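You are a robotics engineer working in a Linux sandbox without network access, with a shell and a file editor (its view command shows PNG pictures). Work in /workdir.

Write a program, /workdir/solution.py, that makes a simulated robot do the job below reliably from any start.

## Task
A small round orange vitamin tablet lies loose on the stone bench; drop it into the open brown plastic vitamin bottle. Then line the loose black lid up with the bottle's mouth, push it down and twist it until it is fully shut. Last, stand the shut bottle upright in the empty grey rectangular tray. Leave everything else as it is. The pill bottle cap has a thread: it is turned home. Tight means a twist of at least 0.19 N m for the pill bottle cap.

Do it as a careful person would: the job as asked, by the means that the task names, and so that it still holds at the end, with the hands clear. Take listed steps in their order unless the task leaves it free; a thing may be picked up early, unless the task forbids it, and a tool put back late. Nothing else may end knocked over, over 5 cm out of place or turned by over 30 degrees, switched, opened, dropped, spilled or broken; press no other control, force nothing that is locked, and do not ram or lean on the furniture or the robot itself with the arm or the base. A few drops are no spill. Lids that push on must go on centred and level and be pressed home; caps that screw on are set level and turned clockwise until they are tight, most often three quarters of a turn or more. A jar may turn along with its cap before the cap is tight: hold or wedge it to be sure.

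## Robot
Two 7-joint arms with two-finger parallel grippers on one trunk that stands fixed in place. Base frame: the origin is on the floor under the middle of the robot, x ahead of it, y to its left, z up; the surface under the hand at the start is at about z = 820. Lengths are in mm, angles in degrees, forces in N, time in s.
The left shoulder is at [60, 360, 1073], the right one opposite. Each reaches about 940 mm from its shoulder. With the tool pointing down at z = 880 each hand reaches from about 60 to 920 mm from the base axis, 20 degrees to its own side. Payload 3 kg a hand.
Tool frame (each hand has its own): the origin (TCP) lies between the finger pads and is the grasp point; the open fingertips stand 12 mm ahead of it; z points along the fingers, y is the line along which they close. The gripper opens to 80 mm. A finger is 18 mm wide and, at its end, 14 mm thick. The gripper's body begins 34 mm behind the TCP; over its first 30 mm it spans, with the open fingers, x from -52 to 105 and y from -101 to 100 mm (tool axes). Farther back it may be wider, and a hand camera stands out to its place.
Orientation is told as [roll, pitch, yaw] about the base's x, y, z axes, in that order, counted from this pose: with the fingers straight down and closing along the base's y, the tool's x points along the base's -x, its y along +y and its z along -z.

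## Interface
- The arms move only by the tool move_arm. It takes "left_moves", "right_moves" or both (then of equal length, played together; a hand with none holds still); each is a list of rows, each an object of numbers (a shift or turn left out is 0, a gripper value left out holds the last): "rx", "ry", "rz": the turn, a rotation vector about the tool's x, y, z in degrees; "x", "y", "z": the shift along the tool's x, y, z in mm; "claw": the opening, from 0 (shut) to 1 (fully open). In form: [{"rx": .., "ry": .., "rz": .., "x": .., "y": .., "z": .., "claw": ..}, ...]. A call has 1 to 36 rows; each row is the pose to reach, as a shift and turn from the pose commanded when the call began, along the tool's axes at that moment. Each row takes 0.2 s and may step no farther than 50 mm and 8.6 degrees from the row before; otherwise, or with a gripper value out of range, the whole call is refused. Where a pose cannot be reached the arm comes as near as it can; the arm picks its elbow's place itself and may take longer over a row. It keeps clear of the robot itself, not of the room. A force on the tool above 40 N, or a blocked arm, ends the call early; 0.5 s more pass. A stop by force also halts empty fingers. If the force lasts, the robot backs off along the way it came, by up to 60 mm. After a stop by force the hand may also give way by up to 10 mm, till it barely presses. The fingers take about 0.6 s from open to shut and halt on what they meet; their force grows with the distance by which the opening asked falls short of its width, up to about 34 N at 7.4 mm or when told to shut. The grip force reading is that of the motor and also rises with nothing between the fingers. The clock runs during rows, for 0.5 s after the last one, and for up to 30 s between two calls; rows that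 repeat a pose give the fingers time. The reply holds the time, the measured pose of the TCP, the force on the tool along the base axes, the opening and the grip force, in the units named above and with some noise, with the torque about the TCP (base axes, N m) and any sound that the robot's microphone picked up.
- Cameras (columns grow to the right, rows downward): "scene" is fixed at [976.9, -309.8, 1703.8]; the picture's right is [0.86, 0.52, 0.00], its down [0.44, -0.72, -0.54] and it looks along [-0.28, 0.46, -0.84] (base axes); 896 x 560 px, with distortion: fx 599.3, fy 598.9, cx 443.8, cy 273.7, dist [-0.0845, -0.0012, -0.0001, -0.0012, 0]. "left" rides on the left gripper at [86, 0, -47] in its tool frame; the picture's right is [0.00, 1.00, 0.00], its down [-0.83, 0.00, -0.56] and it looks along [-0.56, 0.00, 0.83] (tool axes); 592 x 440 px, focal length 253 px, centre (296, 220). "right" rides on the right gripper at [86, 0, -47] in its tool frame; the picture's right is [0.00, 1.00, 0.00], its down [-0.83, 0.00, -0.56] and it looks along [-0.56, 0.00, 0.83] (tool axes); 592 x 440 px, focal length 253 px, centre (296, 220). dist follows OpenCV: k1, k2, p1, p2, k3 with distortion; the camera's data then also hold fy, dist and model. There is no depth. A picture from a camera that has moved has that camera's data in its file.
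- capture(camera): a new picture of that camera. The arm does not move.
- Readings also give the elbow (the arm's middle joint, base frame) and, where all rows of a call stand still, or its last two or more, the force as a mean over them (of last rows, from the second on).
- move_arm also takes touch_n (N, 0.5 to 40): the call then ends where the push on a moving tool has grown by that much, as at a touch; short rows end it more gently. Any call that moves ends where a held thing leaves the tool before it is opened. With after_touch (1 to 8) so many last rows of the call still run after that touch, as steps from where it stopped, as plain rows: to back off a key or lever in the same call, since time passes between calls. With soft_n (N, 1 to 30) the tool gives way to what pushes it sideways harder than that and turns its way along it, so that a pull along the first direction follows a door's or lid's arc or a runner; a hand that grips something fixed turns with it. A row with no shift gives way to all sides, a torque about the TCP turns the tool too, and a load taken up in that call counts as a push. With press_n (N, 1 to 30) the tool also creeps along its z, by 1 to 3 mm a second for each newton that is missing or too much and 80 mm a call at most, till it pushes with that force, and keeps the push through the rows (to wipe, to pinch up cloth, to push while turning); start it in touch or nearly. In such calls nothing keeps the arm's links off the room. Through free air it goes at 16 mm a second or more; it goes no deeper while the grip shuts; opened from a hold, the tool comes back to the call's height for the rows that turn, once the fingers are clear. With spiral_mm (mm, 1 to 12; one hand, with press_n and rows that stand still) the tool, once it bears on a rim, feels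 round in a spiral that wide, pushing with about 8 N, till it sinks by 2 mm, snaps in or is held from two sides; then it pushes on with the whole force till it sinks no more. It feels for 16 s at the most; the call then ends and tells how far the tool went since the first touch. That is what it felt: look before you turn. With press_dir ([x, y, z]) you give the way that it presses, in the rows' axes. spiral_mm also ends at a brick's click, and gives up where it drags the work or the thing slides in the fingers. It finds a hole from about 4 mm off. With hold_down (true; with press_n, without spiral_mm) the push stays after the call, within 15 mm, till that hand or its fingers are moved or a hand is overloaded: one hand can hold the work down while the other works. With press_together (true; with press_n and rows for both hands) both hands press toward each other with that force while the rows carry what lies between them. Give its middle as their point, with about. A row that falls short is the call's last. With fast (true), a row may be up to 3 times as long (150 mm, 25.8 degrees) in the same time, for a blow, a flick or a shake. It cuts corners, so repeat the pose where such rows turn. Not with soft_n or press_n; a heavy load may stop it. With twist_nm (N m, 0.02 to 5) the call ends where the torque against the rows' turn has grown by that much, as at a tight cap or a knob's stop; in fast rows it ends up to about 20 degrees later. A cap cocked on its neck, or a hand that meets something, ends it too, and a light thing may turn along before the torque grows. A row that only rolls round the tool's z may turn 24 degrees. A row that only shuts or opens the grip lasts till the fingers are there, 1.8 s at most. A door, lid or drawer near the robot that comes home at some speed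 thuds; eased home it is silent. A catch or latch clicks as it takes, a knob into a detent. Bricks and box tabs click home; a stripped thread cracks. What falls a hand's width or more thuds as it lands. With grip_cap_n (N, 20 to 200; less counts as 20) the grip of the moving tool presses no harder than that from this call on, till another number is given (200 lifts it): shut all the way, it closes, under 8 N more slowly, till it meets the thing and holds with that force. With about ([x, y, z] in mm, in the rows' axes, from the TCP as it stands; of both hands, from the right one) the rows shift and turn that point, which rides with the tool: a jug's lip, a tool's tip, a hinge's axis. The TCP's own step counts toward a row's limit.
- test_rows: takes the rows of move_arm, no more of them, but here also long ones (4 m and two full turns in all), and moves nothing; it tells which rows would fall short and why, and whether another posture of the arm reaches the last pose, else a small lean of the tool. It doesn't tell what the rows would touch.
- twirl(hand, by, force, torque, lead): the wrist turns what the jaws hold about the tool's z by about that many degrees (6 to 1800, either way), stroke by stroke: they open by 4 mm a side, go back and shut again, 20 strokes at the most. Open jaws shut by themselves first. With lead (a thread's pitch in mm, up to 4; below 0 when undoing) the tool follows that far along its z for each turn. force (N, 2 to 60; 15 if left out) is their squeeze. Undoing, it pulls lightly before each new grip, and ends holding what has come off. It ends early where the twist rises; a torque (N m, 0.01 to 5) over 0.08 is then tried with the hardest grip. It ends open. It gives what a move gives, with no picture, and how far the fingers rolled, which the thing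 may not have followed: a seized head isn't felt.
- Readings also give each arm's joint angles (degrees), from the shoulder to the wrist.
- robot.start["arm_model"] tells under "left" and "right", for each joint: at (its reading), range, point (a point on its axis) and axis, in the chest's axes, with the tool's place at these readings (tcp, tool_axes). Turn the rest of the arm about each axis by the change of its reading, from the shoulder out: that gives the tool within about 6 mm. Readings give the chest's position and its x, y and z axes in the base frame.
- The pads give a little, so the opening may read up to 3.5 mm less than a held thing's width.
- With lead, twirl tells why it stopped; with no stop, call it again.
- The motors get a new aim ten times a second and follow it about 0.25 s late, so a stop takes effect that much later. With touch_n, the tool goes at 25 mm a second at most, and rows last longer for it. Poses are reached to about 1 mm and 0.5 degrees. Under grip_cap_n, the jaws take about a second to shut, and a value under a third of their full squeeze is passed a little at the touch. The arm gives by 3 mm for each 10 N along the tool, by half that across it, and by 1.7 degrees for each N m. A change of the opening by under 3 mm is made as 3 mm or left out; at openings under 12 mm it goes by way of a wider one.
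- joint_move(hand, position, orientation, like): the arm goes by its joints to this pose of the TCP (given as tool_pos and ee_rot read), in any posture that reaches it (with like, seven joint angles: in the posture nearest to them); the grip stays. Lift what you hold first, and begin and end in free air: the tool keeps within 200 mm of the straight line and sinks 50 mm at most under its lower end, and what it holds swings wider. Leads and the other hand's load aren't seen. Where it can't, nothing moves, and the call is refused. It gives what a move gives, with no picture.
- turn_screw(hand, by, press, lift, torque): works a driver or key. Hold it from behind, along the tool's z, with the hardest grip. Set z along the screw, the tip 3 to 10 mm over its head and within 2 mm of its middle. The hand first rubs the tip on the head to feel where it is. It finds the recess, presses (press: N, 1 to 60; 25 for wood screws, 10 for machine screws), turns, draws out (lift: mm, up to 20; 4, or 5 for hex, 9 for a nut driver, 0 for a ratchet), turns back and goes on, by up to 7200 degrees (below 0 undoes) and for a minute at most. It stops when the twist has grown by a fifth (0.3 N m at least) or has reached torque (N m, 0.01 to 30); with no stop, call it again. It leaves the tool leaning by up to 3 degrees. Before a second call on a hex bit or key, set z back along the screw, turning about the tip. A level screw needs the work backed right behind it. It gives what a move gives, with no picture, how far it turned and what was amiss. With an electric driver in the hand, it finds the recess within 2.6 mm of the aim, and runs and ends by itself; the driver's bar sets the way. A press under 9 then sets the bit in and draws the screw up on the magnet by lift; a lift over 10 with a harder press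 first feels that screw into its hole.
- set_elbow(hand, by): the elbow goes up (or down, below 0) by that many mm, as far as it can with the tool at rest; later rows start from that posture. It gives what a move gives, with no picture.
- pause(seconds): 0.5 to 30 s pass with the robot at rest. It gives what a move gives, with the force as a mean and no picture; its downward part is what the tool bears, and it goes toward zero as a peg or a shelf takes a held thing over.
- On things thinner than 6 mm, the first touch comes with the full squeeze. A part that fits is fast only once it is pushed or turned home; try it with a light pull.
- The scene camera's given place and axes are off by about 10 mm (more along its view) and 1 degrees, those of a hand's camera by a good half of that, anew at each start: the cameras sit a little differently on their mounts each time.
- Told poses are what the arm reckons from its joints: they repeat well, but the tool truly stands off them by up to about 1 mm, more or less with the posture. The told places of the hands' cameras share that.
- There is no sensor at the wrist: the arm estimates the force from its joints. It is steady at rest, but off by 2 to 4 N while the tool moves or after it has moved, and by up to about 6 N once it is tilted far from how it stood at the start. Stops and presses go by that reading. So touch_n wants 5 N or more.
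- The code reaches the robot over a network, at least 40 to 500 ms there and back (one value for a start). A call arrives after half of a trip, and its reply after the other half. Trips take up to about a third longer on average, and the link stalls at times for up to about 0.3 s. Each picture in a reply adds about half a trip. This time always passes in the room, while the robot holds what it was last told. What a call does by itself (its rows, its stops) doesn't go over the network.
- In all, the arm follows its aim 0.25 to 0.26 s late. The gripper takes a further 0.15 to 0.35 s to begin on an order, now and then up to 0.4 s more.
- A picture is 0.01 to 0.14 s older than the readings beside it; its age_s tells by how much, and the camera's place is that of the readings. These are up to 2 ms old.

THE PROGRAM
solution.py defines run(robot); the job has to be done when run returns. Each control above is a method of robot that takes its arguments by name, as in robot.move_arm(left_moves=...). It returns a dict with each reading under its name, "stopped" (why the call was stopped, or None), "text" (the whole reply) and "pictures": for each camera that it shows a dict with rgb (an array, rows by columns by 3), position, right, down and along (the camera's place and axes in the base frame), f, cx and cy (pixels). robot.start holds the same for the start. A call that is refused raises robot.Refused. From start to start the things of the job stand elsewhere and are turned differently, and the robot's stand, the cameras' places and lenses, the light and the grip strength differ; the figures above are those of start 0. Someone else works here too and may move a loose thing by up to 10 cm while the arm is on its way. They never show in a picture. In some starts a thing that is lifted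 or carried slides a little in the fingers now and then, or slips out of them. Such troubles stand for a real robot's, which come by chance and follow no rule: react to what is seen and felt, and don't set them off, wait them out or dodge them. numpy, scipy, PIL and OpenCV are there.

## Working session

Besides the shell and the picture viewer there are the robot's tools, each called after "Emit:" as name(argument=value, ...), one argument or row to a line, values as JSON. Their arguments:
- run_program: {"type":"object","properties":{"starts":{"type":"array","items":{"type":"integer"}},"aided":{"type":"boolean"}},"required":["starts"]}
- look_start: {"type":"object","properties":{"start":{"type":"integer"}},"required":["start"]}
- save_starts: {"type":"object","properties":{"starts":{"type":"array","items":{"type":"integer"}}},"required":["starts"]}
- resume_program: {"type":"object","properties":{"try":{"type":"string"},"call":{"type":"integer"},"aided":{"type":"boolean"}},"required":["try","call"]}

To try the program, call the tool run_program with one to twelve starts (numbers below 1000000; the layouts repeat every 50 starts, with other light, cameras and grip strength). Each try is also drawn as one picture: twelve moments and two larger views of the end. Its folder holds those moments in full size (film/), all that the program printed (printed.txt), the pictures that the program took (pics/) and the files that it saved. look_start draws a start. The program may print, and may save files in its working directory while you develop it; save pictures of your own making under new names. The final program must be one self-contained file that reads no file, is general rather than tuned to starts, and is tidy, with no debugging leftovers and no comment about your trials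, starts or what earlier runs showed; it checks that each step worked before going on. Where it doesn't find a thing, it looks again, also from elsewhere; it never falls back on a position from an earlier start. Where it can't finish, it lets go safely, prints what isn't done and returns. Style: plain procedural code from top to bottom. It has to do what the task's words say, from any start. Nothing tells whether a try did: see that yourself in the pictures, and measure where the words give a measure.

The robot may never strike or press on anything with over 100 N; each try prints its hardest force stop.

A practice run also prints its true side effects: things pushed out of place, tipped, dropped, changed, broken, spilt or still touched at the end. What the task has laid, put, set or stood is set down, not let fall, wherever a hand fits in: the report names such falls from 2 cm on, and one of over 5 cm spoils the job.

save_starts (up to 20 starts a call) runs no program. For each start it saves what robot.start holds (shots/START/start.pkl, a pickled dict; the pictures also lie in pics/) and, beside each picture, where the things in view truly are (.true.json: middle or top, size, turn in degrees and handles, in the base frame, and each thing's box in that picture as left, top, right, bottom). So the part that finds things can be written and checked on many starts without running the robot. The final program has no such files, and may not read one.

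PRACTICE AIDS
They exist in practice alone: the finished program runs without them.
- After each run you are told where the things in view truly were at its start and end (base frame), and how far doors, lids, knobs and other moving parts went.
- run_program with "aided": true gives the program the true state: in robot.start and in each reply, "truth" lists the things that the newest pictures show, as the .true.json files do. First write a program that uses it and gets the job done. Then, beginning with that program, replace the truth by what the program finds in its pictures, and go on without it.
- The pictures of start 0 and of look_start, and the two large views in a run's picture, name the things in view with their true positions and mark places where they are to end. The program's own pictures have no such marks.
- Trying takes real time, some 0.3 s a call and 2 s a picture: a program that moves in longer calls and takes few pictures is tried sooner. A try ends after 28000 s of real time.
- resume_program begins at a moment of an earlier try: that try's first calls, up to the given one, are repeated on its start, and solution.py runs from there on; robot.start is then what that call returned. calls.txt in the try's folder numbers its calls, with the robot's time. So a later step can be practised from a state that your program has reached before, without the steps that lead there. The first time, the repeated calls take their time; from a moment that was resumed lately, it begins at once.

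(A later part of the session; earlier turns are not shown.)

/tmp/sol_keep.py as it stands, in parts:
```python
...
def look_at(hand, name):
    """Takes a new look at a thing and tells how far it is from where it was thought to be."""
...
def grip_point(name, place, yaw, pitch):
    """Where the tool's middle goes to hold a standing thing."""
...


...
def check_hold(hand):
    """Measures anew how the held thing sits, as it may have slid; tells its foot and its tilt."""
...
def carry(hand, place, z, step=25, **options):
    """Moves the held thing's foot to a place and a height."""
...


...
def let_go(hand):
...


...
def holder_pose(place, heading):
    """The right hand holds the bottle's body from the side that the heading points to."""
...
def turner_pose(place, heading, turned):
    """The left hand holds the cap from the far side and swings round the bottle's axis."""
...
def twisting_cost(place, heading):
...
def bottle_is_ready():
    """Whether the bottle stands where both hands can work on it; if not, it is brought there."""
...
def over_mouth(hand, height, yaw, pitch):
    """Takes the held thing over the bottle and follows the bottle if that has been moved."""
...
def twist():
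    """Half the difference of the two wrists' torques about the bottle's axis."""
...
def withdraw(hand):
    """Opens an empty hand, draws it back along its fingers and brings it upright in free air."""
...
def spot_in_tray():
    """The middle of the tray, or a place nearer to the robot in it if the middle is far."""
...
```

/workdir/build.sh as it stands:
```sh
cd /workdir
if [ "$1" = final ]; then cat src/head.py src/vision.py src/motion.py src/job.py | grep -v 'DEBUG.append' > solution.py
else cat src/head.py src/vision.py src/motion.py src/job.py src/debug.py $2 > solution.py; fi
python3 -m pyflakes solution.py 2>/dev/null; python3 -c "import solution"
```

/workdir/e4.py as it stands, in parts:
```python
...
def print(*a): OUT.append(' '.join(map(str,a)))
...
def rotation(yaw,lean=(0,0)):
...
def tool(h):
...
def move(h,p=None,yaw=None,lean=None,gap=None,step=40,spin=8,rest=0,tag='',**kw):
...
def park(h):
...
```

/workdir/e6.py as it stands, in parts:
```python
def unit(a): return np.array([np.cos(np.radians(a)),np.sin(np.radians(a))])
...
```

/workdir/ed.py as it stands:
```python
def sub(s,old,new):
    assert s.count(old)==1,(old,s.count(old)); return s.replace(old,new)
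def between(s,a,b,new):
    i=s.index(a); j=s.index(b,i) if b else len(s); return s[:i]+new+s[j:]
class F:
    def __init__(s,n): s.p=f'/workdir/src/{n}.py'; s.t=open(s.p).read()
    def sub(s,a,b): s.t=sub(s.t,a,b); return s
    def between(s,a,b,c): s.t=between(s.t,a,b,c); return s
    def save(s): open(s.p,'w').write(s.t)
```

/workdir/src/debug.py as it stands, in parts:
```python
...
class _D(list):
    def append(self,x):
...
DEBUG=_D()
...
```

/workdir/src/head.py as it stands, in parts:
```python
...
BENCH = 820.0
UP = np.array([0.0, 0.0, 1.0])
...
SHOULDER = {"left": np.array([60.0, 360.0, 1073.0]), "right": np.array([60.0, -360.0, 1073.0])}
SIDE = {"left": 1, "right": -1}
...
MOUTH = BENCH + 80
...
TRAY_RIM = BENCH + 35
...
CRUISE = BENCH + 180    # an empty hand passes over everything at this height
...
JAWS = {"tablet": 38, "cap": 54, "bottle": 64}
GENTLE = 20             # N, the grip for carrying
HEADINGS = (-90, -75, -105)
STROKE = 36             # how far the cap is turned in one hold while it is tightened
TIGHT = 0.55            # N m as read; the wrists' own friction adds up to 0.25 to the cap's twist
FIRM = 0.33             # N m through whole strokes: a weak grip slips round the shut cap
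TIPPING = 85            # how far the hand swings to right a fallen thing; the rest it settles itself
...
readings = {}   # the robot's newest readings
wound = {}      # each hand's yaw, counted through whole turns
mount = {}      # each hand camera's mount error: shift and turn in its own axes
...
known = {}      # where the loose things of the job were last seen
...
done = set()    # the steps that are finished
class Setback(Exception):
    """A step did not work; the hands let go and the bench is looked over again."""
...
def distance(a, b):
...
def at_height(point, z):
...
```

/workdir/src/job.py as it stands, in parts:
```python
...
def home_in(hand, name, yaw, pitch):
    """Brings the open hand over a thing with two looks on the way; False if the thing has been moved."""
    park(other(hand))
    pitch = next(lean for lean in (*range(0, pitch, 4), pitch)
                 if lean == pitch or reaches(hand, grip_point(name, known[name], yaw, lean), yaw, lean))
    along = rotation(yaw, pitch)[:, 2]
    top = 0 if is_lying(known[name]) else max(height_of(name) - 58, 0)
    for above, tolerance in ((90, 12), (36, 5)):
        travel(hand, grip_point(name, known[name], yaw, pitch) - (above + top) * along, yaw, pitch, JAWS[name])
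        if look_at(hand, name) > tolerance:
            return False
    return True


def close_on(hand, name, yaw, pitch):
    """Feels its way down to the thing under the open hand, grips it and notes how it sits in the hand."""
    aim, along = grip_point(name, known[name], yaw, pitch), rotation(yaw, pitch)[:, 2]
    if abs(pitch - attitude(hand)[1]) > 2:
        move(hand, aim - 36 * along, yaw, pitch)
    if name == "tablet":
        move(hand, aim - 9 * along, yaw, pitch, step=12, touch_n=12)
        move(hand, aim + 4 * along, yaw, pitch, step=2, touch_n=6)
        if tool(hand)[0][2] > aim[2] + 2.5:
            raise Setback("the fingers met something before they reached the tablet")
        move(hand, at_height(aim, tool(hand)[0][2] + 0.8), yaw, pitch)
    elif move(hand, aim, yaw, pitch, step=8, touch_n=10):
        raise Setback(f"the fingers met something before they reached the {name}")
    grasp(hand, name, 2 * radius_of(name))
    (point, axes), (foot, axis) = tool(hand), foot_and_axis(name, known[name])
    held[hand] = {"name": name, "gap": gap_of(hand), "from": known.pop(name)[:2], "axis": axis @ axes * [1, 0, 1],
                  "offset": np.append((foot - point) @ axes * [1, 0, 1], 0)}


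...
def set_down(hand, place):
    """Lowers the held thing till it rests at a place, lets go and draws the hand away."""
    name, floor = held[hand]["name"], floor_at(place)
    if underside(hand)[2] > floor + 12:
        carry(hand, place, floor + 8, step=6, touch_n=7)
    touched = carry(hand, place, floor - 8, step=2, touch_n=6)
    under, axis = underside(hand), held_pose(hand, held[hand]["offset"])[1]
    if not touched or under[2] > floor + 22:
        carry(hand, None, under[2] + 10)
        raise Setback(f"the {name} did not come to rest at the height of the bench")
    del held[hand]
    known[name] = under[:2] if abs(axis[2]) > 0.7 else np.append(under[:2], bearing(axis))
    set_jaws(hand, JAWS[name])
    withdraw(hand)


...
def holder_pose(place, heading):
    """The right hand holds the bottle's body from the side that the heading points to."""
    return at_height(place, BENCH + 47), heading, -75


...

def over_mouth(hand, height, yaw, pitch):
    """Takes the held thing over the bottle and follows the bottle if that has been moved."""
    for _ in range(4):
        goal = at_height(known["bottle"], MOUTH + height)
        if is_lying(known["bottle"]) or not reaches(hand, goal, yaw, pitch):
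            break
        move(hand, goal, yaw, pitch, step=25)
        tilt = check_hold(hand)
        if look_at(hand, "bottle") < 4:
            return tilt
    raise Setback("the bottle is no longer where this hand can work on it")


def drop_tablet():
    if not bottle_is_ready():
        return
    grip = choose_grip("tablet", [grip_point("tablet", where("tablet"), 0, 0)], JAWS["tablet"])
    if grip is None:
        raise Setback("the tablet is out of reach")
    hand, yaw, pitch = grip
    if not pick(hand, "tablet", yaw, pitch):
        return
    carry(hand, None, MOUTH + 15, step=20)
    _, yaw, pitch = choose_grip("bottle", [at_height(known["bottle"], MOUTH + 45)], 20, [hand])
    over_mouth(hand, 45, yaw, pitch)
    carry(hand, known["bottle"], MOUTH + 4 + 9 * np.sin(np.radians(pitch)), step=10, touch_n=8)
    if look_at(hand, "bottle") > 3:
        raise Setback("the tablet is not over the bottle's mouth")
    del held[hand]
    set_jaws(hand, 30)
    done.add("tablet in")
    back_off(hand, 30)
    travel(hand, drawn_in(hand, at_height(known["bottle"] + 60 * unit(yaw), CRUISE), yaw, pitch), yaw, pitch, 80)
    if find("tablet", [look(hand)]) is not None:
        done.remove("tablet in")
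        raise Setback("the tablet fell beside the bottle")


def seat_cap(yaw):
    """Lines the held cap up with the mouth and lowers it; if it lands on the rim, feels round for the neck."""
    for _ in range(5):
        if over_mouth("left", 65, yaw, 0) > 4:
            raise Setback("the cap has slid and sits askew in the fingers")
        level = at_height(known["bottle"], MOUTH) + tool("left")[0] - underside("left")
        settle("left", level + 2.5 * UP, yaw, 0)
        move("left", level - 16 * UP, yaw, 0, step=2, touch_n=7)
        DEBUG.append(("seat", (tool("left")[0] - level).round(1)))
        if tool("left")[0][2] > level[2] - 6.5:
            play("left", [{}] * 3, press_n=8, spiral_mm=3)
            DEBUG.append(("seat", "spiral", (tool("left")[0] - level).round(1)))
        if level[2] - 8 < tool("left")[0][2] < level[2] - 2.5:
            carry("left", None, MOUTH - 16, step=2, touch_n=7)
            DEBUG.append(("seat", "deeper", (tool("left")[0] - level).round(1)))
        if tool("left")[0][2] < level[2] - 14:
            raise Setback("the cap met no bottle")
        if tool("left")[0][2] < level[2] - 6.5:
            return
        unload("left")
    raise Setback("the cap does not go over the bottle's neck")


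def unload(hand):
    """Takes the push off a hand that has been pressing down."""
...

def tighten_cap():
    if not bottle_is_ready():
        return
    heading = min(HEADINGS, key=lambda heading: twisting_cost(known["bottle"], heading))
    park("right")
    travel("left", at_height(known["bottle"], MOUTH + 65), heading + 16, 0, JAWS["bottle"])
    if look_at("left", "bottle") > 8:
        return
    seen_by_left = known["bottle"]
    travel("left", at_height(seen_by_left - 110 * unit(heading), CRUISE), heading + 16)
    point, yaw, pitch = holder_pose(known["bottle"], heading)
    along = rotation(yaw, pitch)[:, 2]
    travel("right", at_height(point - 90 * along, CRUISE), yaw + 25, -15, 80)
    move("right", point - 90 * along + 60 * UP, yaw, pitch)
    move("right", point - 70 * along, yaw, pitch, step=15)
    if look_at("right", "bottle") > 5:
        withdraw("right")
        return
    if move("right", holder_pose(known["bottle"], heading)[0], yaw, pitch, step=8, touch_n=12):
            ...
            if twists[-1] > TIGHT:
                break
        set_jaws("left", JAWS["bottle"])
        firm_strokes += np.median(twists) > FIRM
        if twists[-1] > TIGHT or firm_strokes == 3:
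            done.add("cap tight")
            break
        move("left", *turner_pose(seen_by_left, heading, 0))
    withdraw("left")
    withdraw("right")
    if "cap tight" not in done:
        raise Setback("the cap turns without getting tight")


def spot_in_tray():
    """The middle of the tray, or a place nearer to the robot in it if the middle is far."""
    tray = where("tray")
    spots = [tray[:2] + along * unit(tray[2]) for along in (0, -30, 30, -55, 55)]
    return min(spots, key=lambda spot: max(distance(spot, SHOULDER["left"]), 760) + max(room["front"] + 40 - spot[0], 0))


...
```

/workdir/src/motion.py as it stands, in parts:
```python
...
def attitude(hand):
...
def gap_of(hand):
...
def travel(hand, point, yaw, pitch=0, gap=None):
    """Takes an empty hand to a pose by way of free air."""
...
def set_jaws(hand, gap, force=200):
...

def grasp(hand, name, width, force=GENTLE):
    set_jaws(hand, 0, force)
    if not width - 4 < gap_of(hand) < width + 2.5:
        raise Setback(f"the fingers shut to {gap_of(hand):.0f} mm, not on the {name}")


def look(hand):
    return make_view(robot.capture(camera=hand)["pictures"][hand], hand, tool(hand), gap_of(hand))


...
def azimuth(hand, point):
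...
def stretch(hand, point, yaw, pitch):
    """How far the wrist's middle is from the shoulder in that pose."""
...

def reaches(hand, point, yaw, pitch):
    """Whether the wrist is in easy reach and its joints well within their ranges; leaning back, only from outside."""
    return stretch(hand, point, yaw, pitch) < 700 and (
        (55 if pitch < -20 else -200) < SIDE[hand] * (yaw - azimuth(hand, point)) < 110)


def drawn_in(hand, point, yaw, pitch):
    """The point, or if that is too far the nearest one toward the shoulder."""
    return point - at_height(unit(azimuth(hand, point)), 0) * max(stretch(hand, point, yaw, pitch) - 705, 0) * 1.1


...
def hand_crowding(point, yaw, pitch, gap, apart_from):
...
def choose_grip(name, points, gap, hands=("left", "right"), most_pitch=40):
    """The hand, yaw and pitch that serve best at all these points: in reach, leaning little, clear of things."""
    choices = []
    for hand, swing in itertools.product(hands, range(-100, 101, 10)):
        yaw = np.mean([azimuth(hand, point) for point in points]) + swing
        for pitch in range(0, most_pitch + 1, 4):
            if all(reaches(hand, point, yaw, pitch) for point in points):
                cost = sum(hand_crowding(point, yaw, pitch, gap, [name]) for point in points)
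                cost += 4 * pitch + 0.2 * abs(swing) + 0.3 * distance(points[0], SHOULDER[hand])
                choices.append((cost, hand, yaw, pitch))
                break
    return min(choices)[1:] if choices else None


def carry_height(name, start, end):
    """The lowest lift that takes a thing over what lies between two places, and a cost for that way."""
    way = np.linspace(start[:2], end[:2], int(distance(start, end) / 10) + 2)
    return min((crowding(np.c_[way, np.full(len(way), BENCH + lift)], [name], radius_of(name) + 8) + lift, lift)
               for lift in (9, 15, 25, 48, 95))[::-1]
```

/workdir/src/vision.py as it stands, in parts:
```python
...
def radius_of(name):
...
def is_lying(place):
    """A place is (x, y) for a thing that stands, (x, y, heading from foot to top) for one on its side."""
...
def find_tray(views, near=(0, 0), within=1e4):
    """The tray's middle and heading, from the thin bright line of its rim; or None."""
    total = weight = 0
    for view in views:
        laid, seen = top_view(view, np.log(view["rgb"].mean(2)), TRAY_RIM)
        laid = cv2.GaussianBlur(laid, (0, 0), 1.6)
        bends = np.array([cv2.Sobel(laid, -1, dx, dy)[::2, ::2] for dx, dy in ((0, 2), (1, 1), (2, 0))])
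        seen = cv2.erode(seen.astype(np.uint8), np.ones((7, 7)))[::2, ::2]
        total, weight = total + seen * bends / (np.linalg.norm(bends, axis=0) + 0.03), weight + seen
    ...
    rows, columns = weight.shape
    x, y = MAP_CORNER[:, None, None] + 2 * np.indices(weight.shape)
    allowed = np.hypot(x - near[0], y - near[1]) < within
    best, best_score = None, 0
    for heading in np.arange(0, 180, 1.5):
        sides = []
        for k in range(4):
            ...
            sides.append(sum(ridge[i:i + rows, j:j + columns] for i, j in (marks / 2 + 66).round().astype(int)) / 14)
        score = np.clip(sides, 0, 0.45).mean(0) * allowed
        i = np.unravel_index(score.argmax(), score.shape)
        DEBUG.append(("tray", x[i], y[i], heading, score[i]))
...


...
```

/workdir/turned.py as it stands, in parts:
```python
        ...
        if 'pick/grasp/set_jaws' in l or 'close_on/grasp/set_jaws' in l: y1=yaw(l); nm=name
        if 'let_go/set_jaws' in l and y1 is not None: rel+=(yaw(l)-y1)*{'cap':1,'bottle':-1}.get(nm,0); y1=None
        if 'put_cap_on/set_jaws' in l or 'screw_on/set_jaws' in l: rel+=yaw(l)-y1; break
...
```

```bash
cd /workdir && grep -h -A4 "screw_on/set_jaws" runs/020_start58/out.txt runs/020_start60/out.txt | cut -c1-230 | head -24; sed -i "s/'let_go\/set_jaws' in l/('set_down\/set_jaws' in l or 'set_down\/let_go\/set_jaws' in l)/; /L=pickle/d" turned.py; python3 turned.py 020_start58,53,36,-103 020_start59,17,-3,-91 020_start60,-115,-134,-102 020_start62,-168,163,-93 020_start64,-43,-74,-102 020_start66,-153,-167,-78 020_start67,-4,-22,-91 020_start68,-160,171,-114 020_start69,83,68,-98 020_start65,0,0,0 020_start61,24,-48,-158
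```

```text
 73  125.8 put_cap_on/screw_on/set_jaws l [740.3, -19.1, 907.9] [75.  0.] F[0.3, -0.7, -0.1] w36.6 g21.4 q[ 32  55  -6  58   5  67 102] 
 74  133.8 _run_code/put_cap_on/screw_on l [741.2, -20.1, 903.7] [171.  -1.] F[-2.1, -1.2, 18.8] w36.6 g20.9 q[  11   59   33   58  -30   69 -148] 
 75  135.2 put_cap_on/screw_on/unload l [739.9, -18.8, 903.4] [-189.   -0.] F[-0.5, -2.1, 1.7] w36.6 g20.8 q[  11   59   33   58  -30   70 -148] 
 76  136.7 put_cap_on/screw_on/set_jaws l [739.9, -18.7, 902.7] [-189.    0.] F[-0.9, -1.4, -1.4] w64.5 g0.0 q[  11   60   33   58  -30   70 -149] 
 77  138.3 put_cap_on/screw_on/back_off l [739.6, -19.2, 952.0] [-189.    0.] F[-1.0, -1.6, -0.7] w64.5 g0.1 q[  12   57   34   55  -29   75 -149] 
 78 view 23 left
            bottle [740.3 -19. ] 0.71 0.15 1
            bottle [740.3 -19. ] 0.69 0.15 1
--
 74  118.9 put_cap_on/screw_on/set_jaws l [694.9, -50.1, 909.9] [71. -0.] F[-0.8, 0.2, 2.2] w36.3 g35.5 q[ 36  48  -5  70   4  62 102] 
 75  126.7 _run_code/put_cap_on/screw_on l [694.7, -50.4, 907.2] [167.  -0.] F[-2.7, -0.5, 21.2] w36.3 g36.3 q[   9   54   37   69  -32   66 -145] 
 76  128.0 put_cap_on/screw_on/unload l [694.1, -49.4, 907.1] [-193.   -0.] F[0.1, -1.4, 3.0] w36.3 g35.4 q[   9   54   37   70  -32   66 -146] 
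 77  129.5 put_cap_on/screw_on/set_jaws l [693.0, -49.6, 906.2] [-193.    0.] F[-0.6, 0.4, 1.7] w64.2 g0.1 q[   9   54   37   69  -32   66 -146] 
 78  130.9 put_cap_on/screw_on/back_off l [693.5, -49.0, 956.2] [-193.    0.] F[-1.7, -1.2, -2.9] w64.2 g0.1 q[   9   51   38   68  -30   71 -147] 
 79 view 23 left
            bottle [694.  -50.8] 0.91 0.16 1
            bottle [694.  -50.8] 0.91 0.16 1
020_start58 turned 270 twists 0.28 0.38 0.33 0.47 0.4 0.5 0.51 0.57
020_start59 turned 237 twists 0.28 0.28 0.38 0.38 0.24 0.42 0.55
020_start60 turned 268 twists 0.1 0.12 0.09 0.15 0.29 0.31 0.3 0.28 0.41 0.5 0.67
020_start62 turned 271 twists 0.1 0.1 0.17 0.2 0.34 0.32 0.29 0.34 0.54 0.26 0.47 0.82
020_start64 turned 269 twists -0.0 -0.0 -0.03 0.06 -0.01 0.11 0.1 0.15 0.24 0.12 0.41 0.06 0.28 0.89
020_start66 turned 270 twists 0.1 0.17 0.17 0.2 0.2 0.24 0.34 0.64
020_start67 turned 269 twists -0.02 0.04 0.15 0.07 0.2 0.17 0.18 0.38 0.54 0.47 0.51 0.31 0.6
020_start68 turned 262 twists 0.04 0.03 0.17 0.13 0.22 0.31 0.27 0.16 0.28 0.13 0.45 0.57
020_start69 turned 271 twists 0.05 0.31 0.38 0.3 0.42 0.46 0.44 0.65
020_start65 turned 197 twists 0.15 0.23 0.18 0.41 0.39 0.38 0.47 0.53 0.47 0.6
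020_start61 turned 275 twists 0.12 0.15 0.3 0.32 0.26 0.41 0.33 0.35 0.45 0.52 0.25 0.34 0.25 0.33 0.26 0.08 0.24 0.51 0.47 0.37 0.46 0.52 0.46 0.4 0.44 0.52 0.44 0.43 0.42 0.37 0.48 0.46 0.47 0.34 0.47 0.32 0.4 0.36 0.28 0.58
```

```bash
cd /workdir && python3 - <<'E'
from ed import *
F('vision').sub('''        score = np.clip(sides, 0, 0.45).mean(0) * allowed
''','''        unturned = len(near) == 3 and abs((heading - near[2] + 90) % 180 - 90) < 2
        score = np.clip(sides, 0, 0.45).mean(0) * (away < within) + 0.1 * unturned * (away < 4)
''').sub('''    allowed = np.hypot(x - near[0], y - near[1]) < within
''','''    away = np.hypot(x - near[0], y - near[1])
''').save()
F('motion').sub("for lift in (9, 15, 25, 48, 95))","for lift in (15, 25, 48, 95))").sub('''def look(hand):
''','''def let_go(hand, name):
    """Opens the fingers. The bottle can cling to a pad; a small dip beside it strips it off."""
    if name == "bottle":
        set_jaws(hand, gap_of(hand) + 10)
        move(hand, tool(hand)[0] - 5 * UP, step=2.5)
    set_jaws(hand, JAWS[name])


def look(hand):
''').save()
j=F('job')
j.sub('''    set_jaws(hand, JAWS[name])
    withdraw(hand)
''','''    let_go(hand, name)
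    withdraw(hand)
''')
j.between('def over_mouth(','def drop_tablet','''def over_mouth(hand, height, yaw, most_pitch):
    """Takes the held thing over the bottle, follows the bottle if that has been moved and tells the thing's tilt."""
    for _ in range(4):
        goal = at_height(known["bottle"], MOUTH + height)
        pitch = least_pitch(hand, [goal], yaw, most_pitch, 10)
        if is_lying(known["bottle"]) or pitch is None:
            break
        move(hand, goal, yaw, pitch, step=25)
        tilt = check_hold(hand)
        if look_at(hand, "bottle") < 4:
            return tilt
    raise Setback("the bottle is no longer where this hand can work on it")


''')
j.sub('''    _, yaw, pitch = choose_grip("bottle", [at_height(known["bottle"], MOUTH + 45)], 20, [hand])
    over_mouth(hand, 45, yaw, pitch)
''','''    over_mouth(hand, 45, azimuth(hand, known["bottle"]), 40)
    yaw, pitch = attitude(hand)
''')
j.sub('''    pitch = next(lean for lean in (*range(0, pitch, 4), pitch)
                 if lean == pitch or reaches(hand, grip_point(name, known[name], yaw, lean), yaw, lean))
''','''    pitch = next((lean for lean in range(0, pitch, 4)
                  if reaches(hand, grip_point(name, known[name], yaw, lean), yaw, lean)), pitch)
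''')
j.sub('''    unload("left")
    set_jaws("left", JAWS["bottle"])
''','''    unload("left")
    let_go("left", "bottle")
''')
j.sub('''    withdraw("left")
    withdraw("right")
    if "cap tight"''','''    withdraw("left")
    travel("left", waiting, heading + 16)
    let_go("right", "bottle")
    withdraw("right")
    if "cap tight"''')
j.sub('''    travel("left", at_height(seen_by_left - 110 * unit(heading), CRUISE), heading + 16)
''','''    waiting = at_height(seen_by_left - 130 * unit(heading), CRUISE)
    travel("left", waiting, heading + 16)
''')
j.sub('''    for _ in range(4):
        tray = known["tray"]
        carry(hand, spot_in_tray(), TRAY_RIM + 24)
        if look_at(hand, "tray") < 20:
            known["tray"] = tray
            break
''','''    for _ in range(4):
        carry(hand, spot_in_tray(), TRAY_RIM + 24)
        if look_at(hand, "tray") < 8:
            break
''')
j.save()
m=F('motion')
m.between('def reaches(','def drawn_in','''def reaches(hand, point, yaw, pitch, slack=0):
    """Whether the wrist is in easy reach and its joints well within their ranges; leaning back, only from outside."""
    return stretch(hand, point, yaw, pitch) < 700 + slack and (
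        (55 if pitch < -20 else -200) < SIDE[hand] * (yaw - azimuth(hand, point)) < 110 + slack)


def least_pitch(hand, points, yaw, most_pitch, slack=0):
    """The least lean with which the hand reaches all these points, or None."""
    return next((pitch for pitch in range(0, most_pitch + 1, 4)
                 if all(reaches(hand, point, yaw, pitch, slack) for point in points)), None)


''')
m.between('''        for pitch in range(0, most_pitch + 1, 4):
            if all(''','    return min(choices)','''        pitch = least_pitch(hand, points, yaw, most_pitch)
        if pitch is not None:
            cost = sum(hand_crowding(point, yaw, pitch, gap, [name]) for point in points)
            cost += 4 * pitch + 0.2 * abs(swing) + 0.3 * distance(points[0], SHOULDER[hand])
            choices.append((cost, hand, yaw, pitch))
''')
m.save()
E
for s in 58 60 62 64 66 67 68 69; do echo $s $(grep "tighten_cap/grasp/set_jaws l" runs/020_start$s/out.txt | head -1 | grep -o " g[0-9.]*"); done; for s in 50 51 52 53 55 56 57; do echo $s $(grep "tighten_cap/grasp/set_jaws l" runs/013_start$s/out.txt | head -1 | grep -o "^ *[0-9]* \| g[0-9.]*"); done; grep -n "" runs/020_start64/calls.txt | sed -n 106,114p
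```

```text
58 g20.5
60 g36.9
62 g44.5
64 g33.9
66 g28.8
67 g25.6
68 g31.7
69 g32.1
50 103 g32.6
51 80 g21.2
52 80 g41.3
53 120 g25.5
55 79 g40.9
56 93 g33.9
57 201 g27.6
106:106 190.2 s move_arm
107:107 191.8 s move_arm
108:108 193.8 s move_arm
109:109 195.4 s move_arm
110:110 196.6 s move_arm
111:111 197.8 s move_arm
112:112 199.6 s move_arm
113:113 201.4 s move_arm
114:114 202.8 s move_arm
```

```bash
cd /workdir && grep "tighten_cap/grasp/set_jaws\|tighten_cap/set_jaws" runs/020_start62/out.txt | cut -c1-150; grep -B12 "tighten_cap/set_jaws" runs/020_start62/out.txt | cut -c1-110; grep "find bottle" runs/020_start62/out.txt | tail -6; sed -n 93,110p runs/020_start62/calls.txt
```

```text
 92  173.0 tighten_cap/grasp/set_jaws r [726.3, -33.9, 867.1] [-90. -75.] F[0.9, -0.7, -0.4] w41.0 g45.2 q[-6 55 27 86 71 57 47] 
 95  180.9 tighten_cap/grasp/set_jaws l [726.5, -34.0, 905.3] [-74.  60.] F[3.1, -0.1, 3.9] w36.2 g44.5 q[-18  62  58  96  29  10 -97] 
108  197.1 _run_code/tighten_cap/set_jaws l [728.1, -34.3, 904.2] [-109.   60.] F[2.6, -1.5, 2.7] w64.2 g0.0 q[ -10   70   52   67   14   60 -101] 
102  189.2 _run_module_as_main/_run_code/tighten_cap l [726.7, -34.1, 904.8] [-95.  60.] F[-0.1, 0.4, 2.7] w36
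        twist 21 0.29
103  190.4 _run_module_as_main/_run_code/tighten_cap l [726.7, -34.4, 904.8] [-98.  60.] F[0.0, 0.8, 2.4] w36.
        twist 24 0.34
104  191.6 _run_module_as_main/_run_code/tighten_cap l [726.6, -35.0, 904.8] [-101.   60.] F[0.0, -0.8, 3.9] w
        twist 27 0.54
105  192.8 _run_module_as_main/_run_code/tighten_cap l [726.8, -34.1, 904.8] [-104.   60.] F[-0.7, -0.2, 2.3] 
        twist 30 0.26
106  193.9 _run_module_as_main/_run_code/tighten_cap l [727.0, -33.6, 905.0] [-107.   60.] F[-0.5, 0.2, 2.3] w
        twist 33 0.47
107  195.1 _run_module_as_main/_run_code/tighten_cap l [728.0, -34.0, 904.7] [-109.   60.] F[-2.2, 0.3, 2.7] w
        twist 36 0.82
108  197.1 _run_code/tighten_cap/set_jaws l [728.1, -34.3, 904.2] [-109.   60.] F[2.6, -1.5, 2.7] w64.2 g0.0 q
        find bottle in 1 -> [725.6 -34.1]
        find bottle in 1 -> [726.8 -34.3]
        find bottle in 1 -> [726.2 -33.7]
        find bottle in 1 -> [726.9 -32.3]
        find bottle in 1 -> [726.6 -32.2]
        find bottle in 1 -> [759.6 426.3]
93 175.5 s move_arm
94 179.3 s move_arm
95 180.9 s move_arm
96 182.1 s move_arm
97 183.3 s move_arm
98 184.4 s move_arm
99 185.6 s move_arm
100 186.8 s move_arm
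101 188.0 s move_arm
102 189.2 s move_arm
103 190.4 s move_arm
104 191.6 s move_arm
105 192.8 s move_arm
106 193.9 s move_arm
107 195.1 s move_arm
108 197.1 s move_arm
109 198.9 s move_arm
110 200.3 s move_arm
```

```bash
cd /workdir && cat > /tmp/x.py <<'E'
def run(r):
    global robot
    robot=r; readings.update(r.start); wound.update(left=-109.,right=-90.)
    mount.update(left=np.zeros(6),right=np.zeros(6))
    P=np.array([726.8,-34.3])
    def B():
        q=robot.capture(camera='right')
        t=[t for t in q.get('truth',[]) if 'pill bottle'==str(t.get('name'))][0]
        c=[t for t in q.get('truth',[]) if 'pill bottle cap'==str(t.get('name'))][0]
        return np.array(t['centre'][:2]),t['yaw'],t['tilt'],(c['yaw']-t['yaw'])%360
    builtins.print(B())
    set_jaws('left',64); move('left',*turner_pose(P,-90,0)); set_jaws('left',0); s=twist(); tw=[]
    for a in range(3,19,3):
        move('left',*turner_pose(P,-90,a)); tw.append(round(twist()-s,2))
    builtins.print(tw,B())
    set_jaws('left',64); withdraw('left'); park('left')
    builtins.print(B())
    H='right'; let_go(H,'bottle')
    def cycle(yaw,z):
        b,y,t,_=B()
        move(H,at_height(b,BENCH+z),yaw,-75,step=10)
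        set_jaws(H,0); w=gap_of(H)
        move(H,tool(H)[0]+1*UP,step=4)
        let_go(H,'bottle')
        b1,y1,t1,_=B(); d=(b1-tool(H)[0][:2])@tool(H)[1][:2,1]
        if abs(d)>3: builtins.print('STUCK',z,'yaw',yaw,'rel yaw',round(yaw-y1),'w',w,'d',round(d,1),t1)
        set_jaws(H,80)
        return abs(d)>3,yaw-y1
    hits=[]
    for i in range(20):
        h,rel=cycle(-100+1.3*i,47)
        if h: hits.append(rel)
    for rel in hits[:2]:
        for k in range(6): cycle(((rel+B()[1])+270)%360-270,47)
    builtins.print('hits',hits)
E
sh build.sh dev /tmp/x.py
```

```text
(no output)
```

Emit:
resume_program(
  try="020_start62",
  call=107,
  aided=true,
)

```text
start 62: the program ran to its end; ended at 457 s after 200 calls; force stops 0; side effects: none; picture: runs/024_start62/film.png
truly, at the start (base frame, mm): chewable tablet middle [642.0, -419.0, 823.0], turned 16.0 degrees; pill bottle middle [637.0, -56.0, 860.0], turned -168.0 degrees; unit2 drawer3 in tray top [759.0, 427.0, 824.0], turned 132.0 degrees; pill bottle cap middle [730.0, 80.0, 828.0], turned 90.0 degrees
truly, at the end (base frame, mm): pill bottle middle [723.0, -31.0, 860.0], turned 168.0 degrees; unit2 drawer3 in tray top [759.0, 427.0, 824.0], turned 132.0 degrees; pill bottle cap middle [723.0, -31.0, 895.0], turned -88.0 degrees; hand care drawer middle [799.0, 40.0, 664.0], slid to 0.0 (shut 0.0, open 390.0); wax pot middle [960.0, 100.0, 856.0], turned -90.0 degrees; face cloth middle [988.0, -178.0, 823.0], its own corners [[1094.0, -274.0, 823.0], [1086.0, -77.0, 823.0], [887.0, -84.0, 823.0], [896.0, -282.0, 823.0]], 100% lying open; wax spatula middle [960.0, 190.0, 821.0], turned 93.0 degrees; serum bottle middle [960.0, -360.0, 852.0], turned -100.0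 degrees; drawer tray middle [759.0, 427.0, 837.0], turned 132.0 degrees; serum bottle dropper middle [960.0, -360.0, 893.0], turned -100.0 degrees; wax heat dial middle [1117.0, 80.0, 860.0], turned to 0.0 degrees (shut 0.0, open 160.0); bangle middle [962.0, 302.0, 831.0], turned 90.0 degrees; foot care drawer middle [799.0, 40.0, 452.0], slid to 0.0 (shut 0.0, open 390.0); trinket dish middle [960.0, 330.0, 829.0], turned 94.0 degrees; ring middle [938.0, 359.0, 828.0], turned 90.0 degrees
truly, parts that move: face care drawer slides from 0 (shut) to 390 (open) mm: 0 at the start, 0 to 0 on the way, 0 at the end; cosmetics fridge door turns from 0 (shut) to 110 (open) degrees: 0 at the start, 0 to 0 on the way, 0 at the end; lipstick drawer slides from 0 (shut) to 390 (open) mm: 0 at the start, 0 to 0 on the way, 0 at the end; hand care drawer slides from 0 (shut) to 390 (open) mm: 0 at the start, 0 to 0 on the way, 0 at the end; wax heat dial turns from 0 (shut) to 160 (open) degrees: 0 at the start, 0 to 0 on the way, 0 at the end; foot care drawer slides from 0 (shut) to 390 (open) mm: 0 at the start, 0 to 0 on the way, 0 at the end; steamer switch turns from -10 (shut) to 10 (open) degrees: -10 at the start, -10 to -10 on the way, -10 at the end; mask drawer slides from 0 (shut) to 390 (open) mm: 0 at the start, 0 to 0 on the way, 0 at the end
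(array([728., -33.]), 164.0, 0, 104.0)
[0.46, 1.06, 0.94, 0.94, 0.67, 0.83] (array([727., -32.]), 164.0, 0, 103.0)
(array([726., -32.]), 165.0, 0, 104.0)
hits []
```

```bash
cd /workdir && python3 - <<'E'
from ed import *
F('head').sub("FIRM = 0.33  ","FIRM = 0.3   ").save()
j=F('job')
j.sub("at_height(place, BENCH + 47), heading, -75","at_height(place, BENCH + 49), heading, -75")
j.between('def tighten_cap():','def spot_in_tray','''def twist_home(place, heading):
    """Turns the cap on the held bottle stroke by stroke; tells whether it got tight."""
    firm_strokes = 0
    for _ in range(12):
        grasp("left", "cap", 200)
        slack, twists = twist(), []
        for turned in range(3, STROKE + 1, 3):
            move("left", *turner_pose(place, heading, turned))
            twists.append(twist() - slack)
            DEBUG.append(("twist", turned, round(twist() - slack, 2)))
            tight = sum(twists[-3:]) > 3 * TIGHT
            if tight:
                break
        set_jaws("left", JAWS["bottle"])
        firm_strokes += np.median(twists) > FIRM
        if tight or firm_strokes == 3:
            return True
        move("left", *turner_pose(place, heading, 0))
    return False


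def tighten_cap():
    if not bottle_is_ready():
        return
    heading = min(HEADINGS, key=lambda heading: twisting_cost(known["bottle"], heading))
    park("right")
    travel("left", at_height(known["bottle"], MOUTH + 65), heading + 16, 0, JAWS["bottle"])
    if look_at("left", "bottle") > 8:
        return
    seen_by_left = known["bottle"]
    waiting = at_height(seen_by_left - 130 * unit(heading), CRUISE)
    travel("left", waiting, heading + 16)
    point, yaw, pitch = holder_pose(known["bottle"], heading)
    along = rotation(yaw, pitch)[:, 2]
    travel("right", at_height(point - 90 * along, CRUISE), yaw + 25, -15, 80)
    move("right", point - 90 * along + 60 * UP, yaw, pitch)
    move("right", point - 70 * along, yaw, pitch, step=15)
    if look_at("right", "bottle") > 5:
        withdraw("right")
        return
    if move("right", holder_pose(known["bottle"], heading)[0], yaw, pitch, step=8, touch_n=12):
        raise Setback("the right hand met something on its way to the bottle")
    grasp("right", "bottle", 200)
    point, yaw, pitch = turner_pose(seen_by_left, heading, 0)
    move("left", point - 70 * rotation(yaw, pitch)[:, 2], yaw, pitch)
    if move("left", point, yaw, pitch, step=8, touch_n=12):
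        raise Setback("the left hand met something on its way to the cap")
    tight = twist_home(seen_by_left, heading)
    withdraw("left")
    travel("left", waiting, heading + 16)
    let_go("right", "bottle")
    withdraw("right")
    if not tight:
        raise Setback("the cap turns without getting tight")
    done.add("cap tight")


''')
j.sub('grasp(hand, name, 2 * radius_of(name))','grasp(hand, name, GENTLE)').save()
F('motion').between('def grasp(','def let_go','''def grasp(hand, name, force):
    set_jaws(hand, 0, force)
    if not -4.5 < gap_of(hand) - 2 * radius_of(name) < 2.5:
        raise Setback(f"the fingers shut to {gap_of(hand):.0f} mm, not on the {name}")


''').save()
E
sh build.sh; rm -rf src_bak2; cp -r src src_bak2
```

```text
(no output)
```

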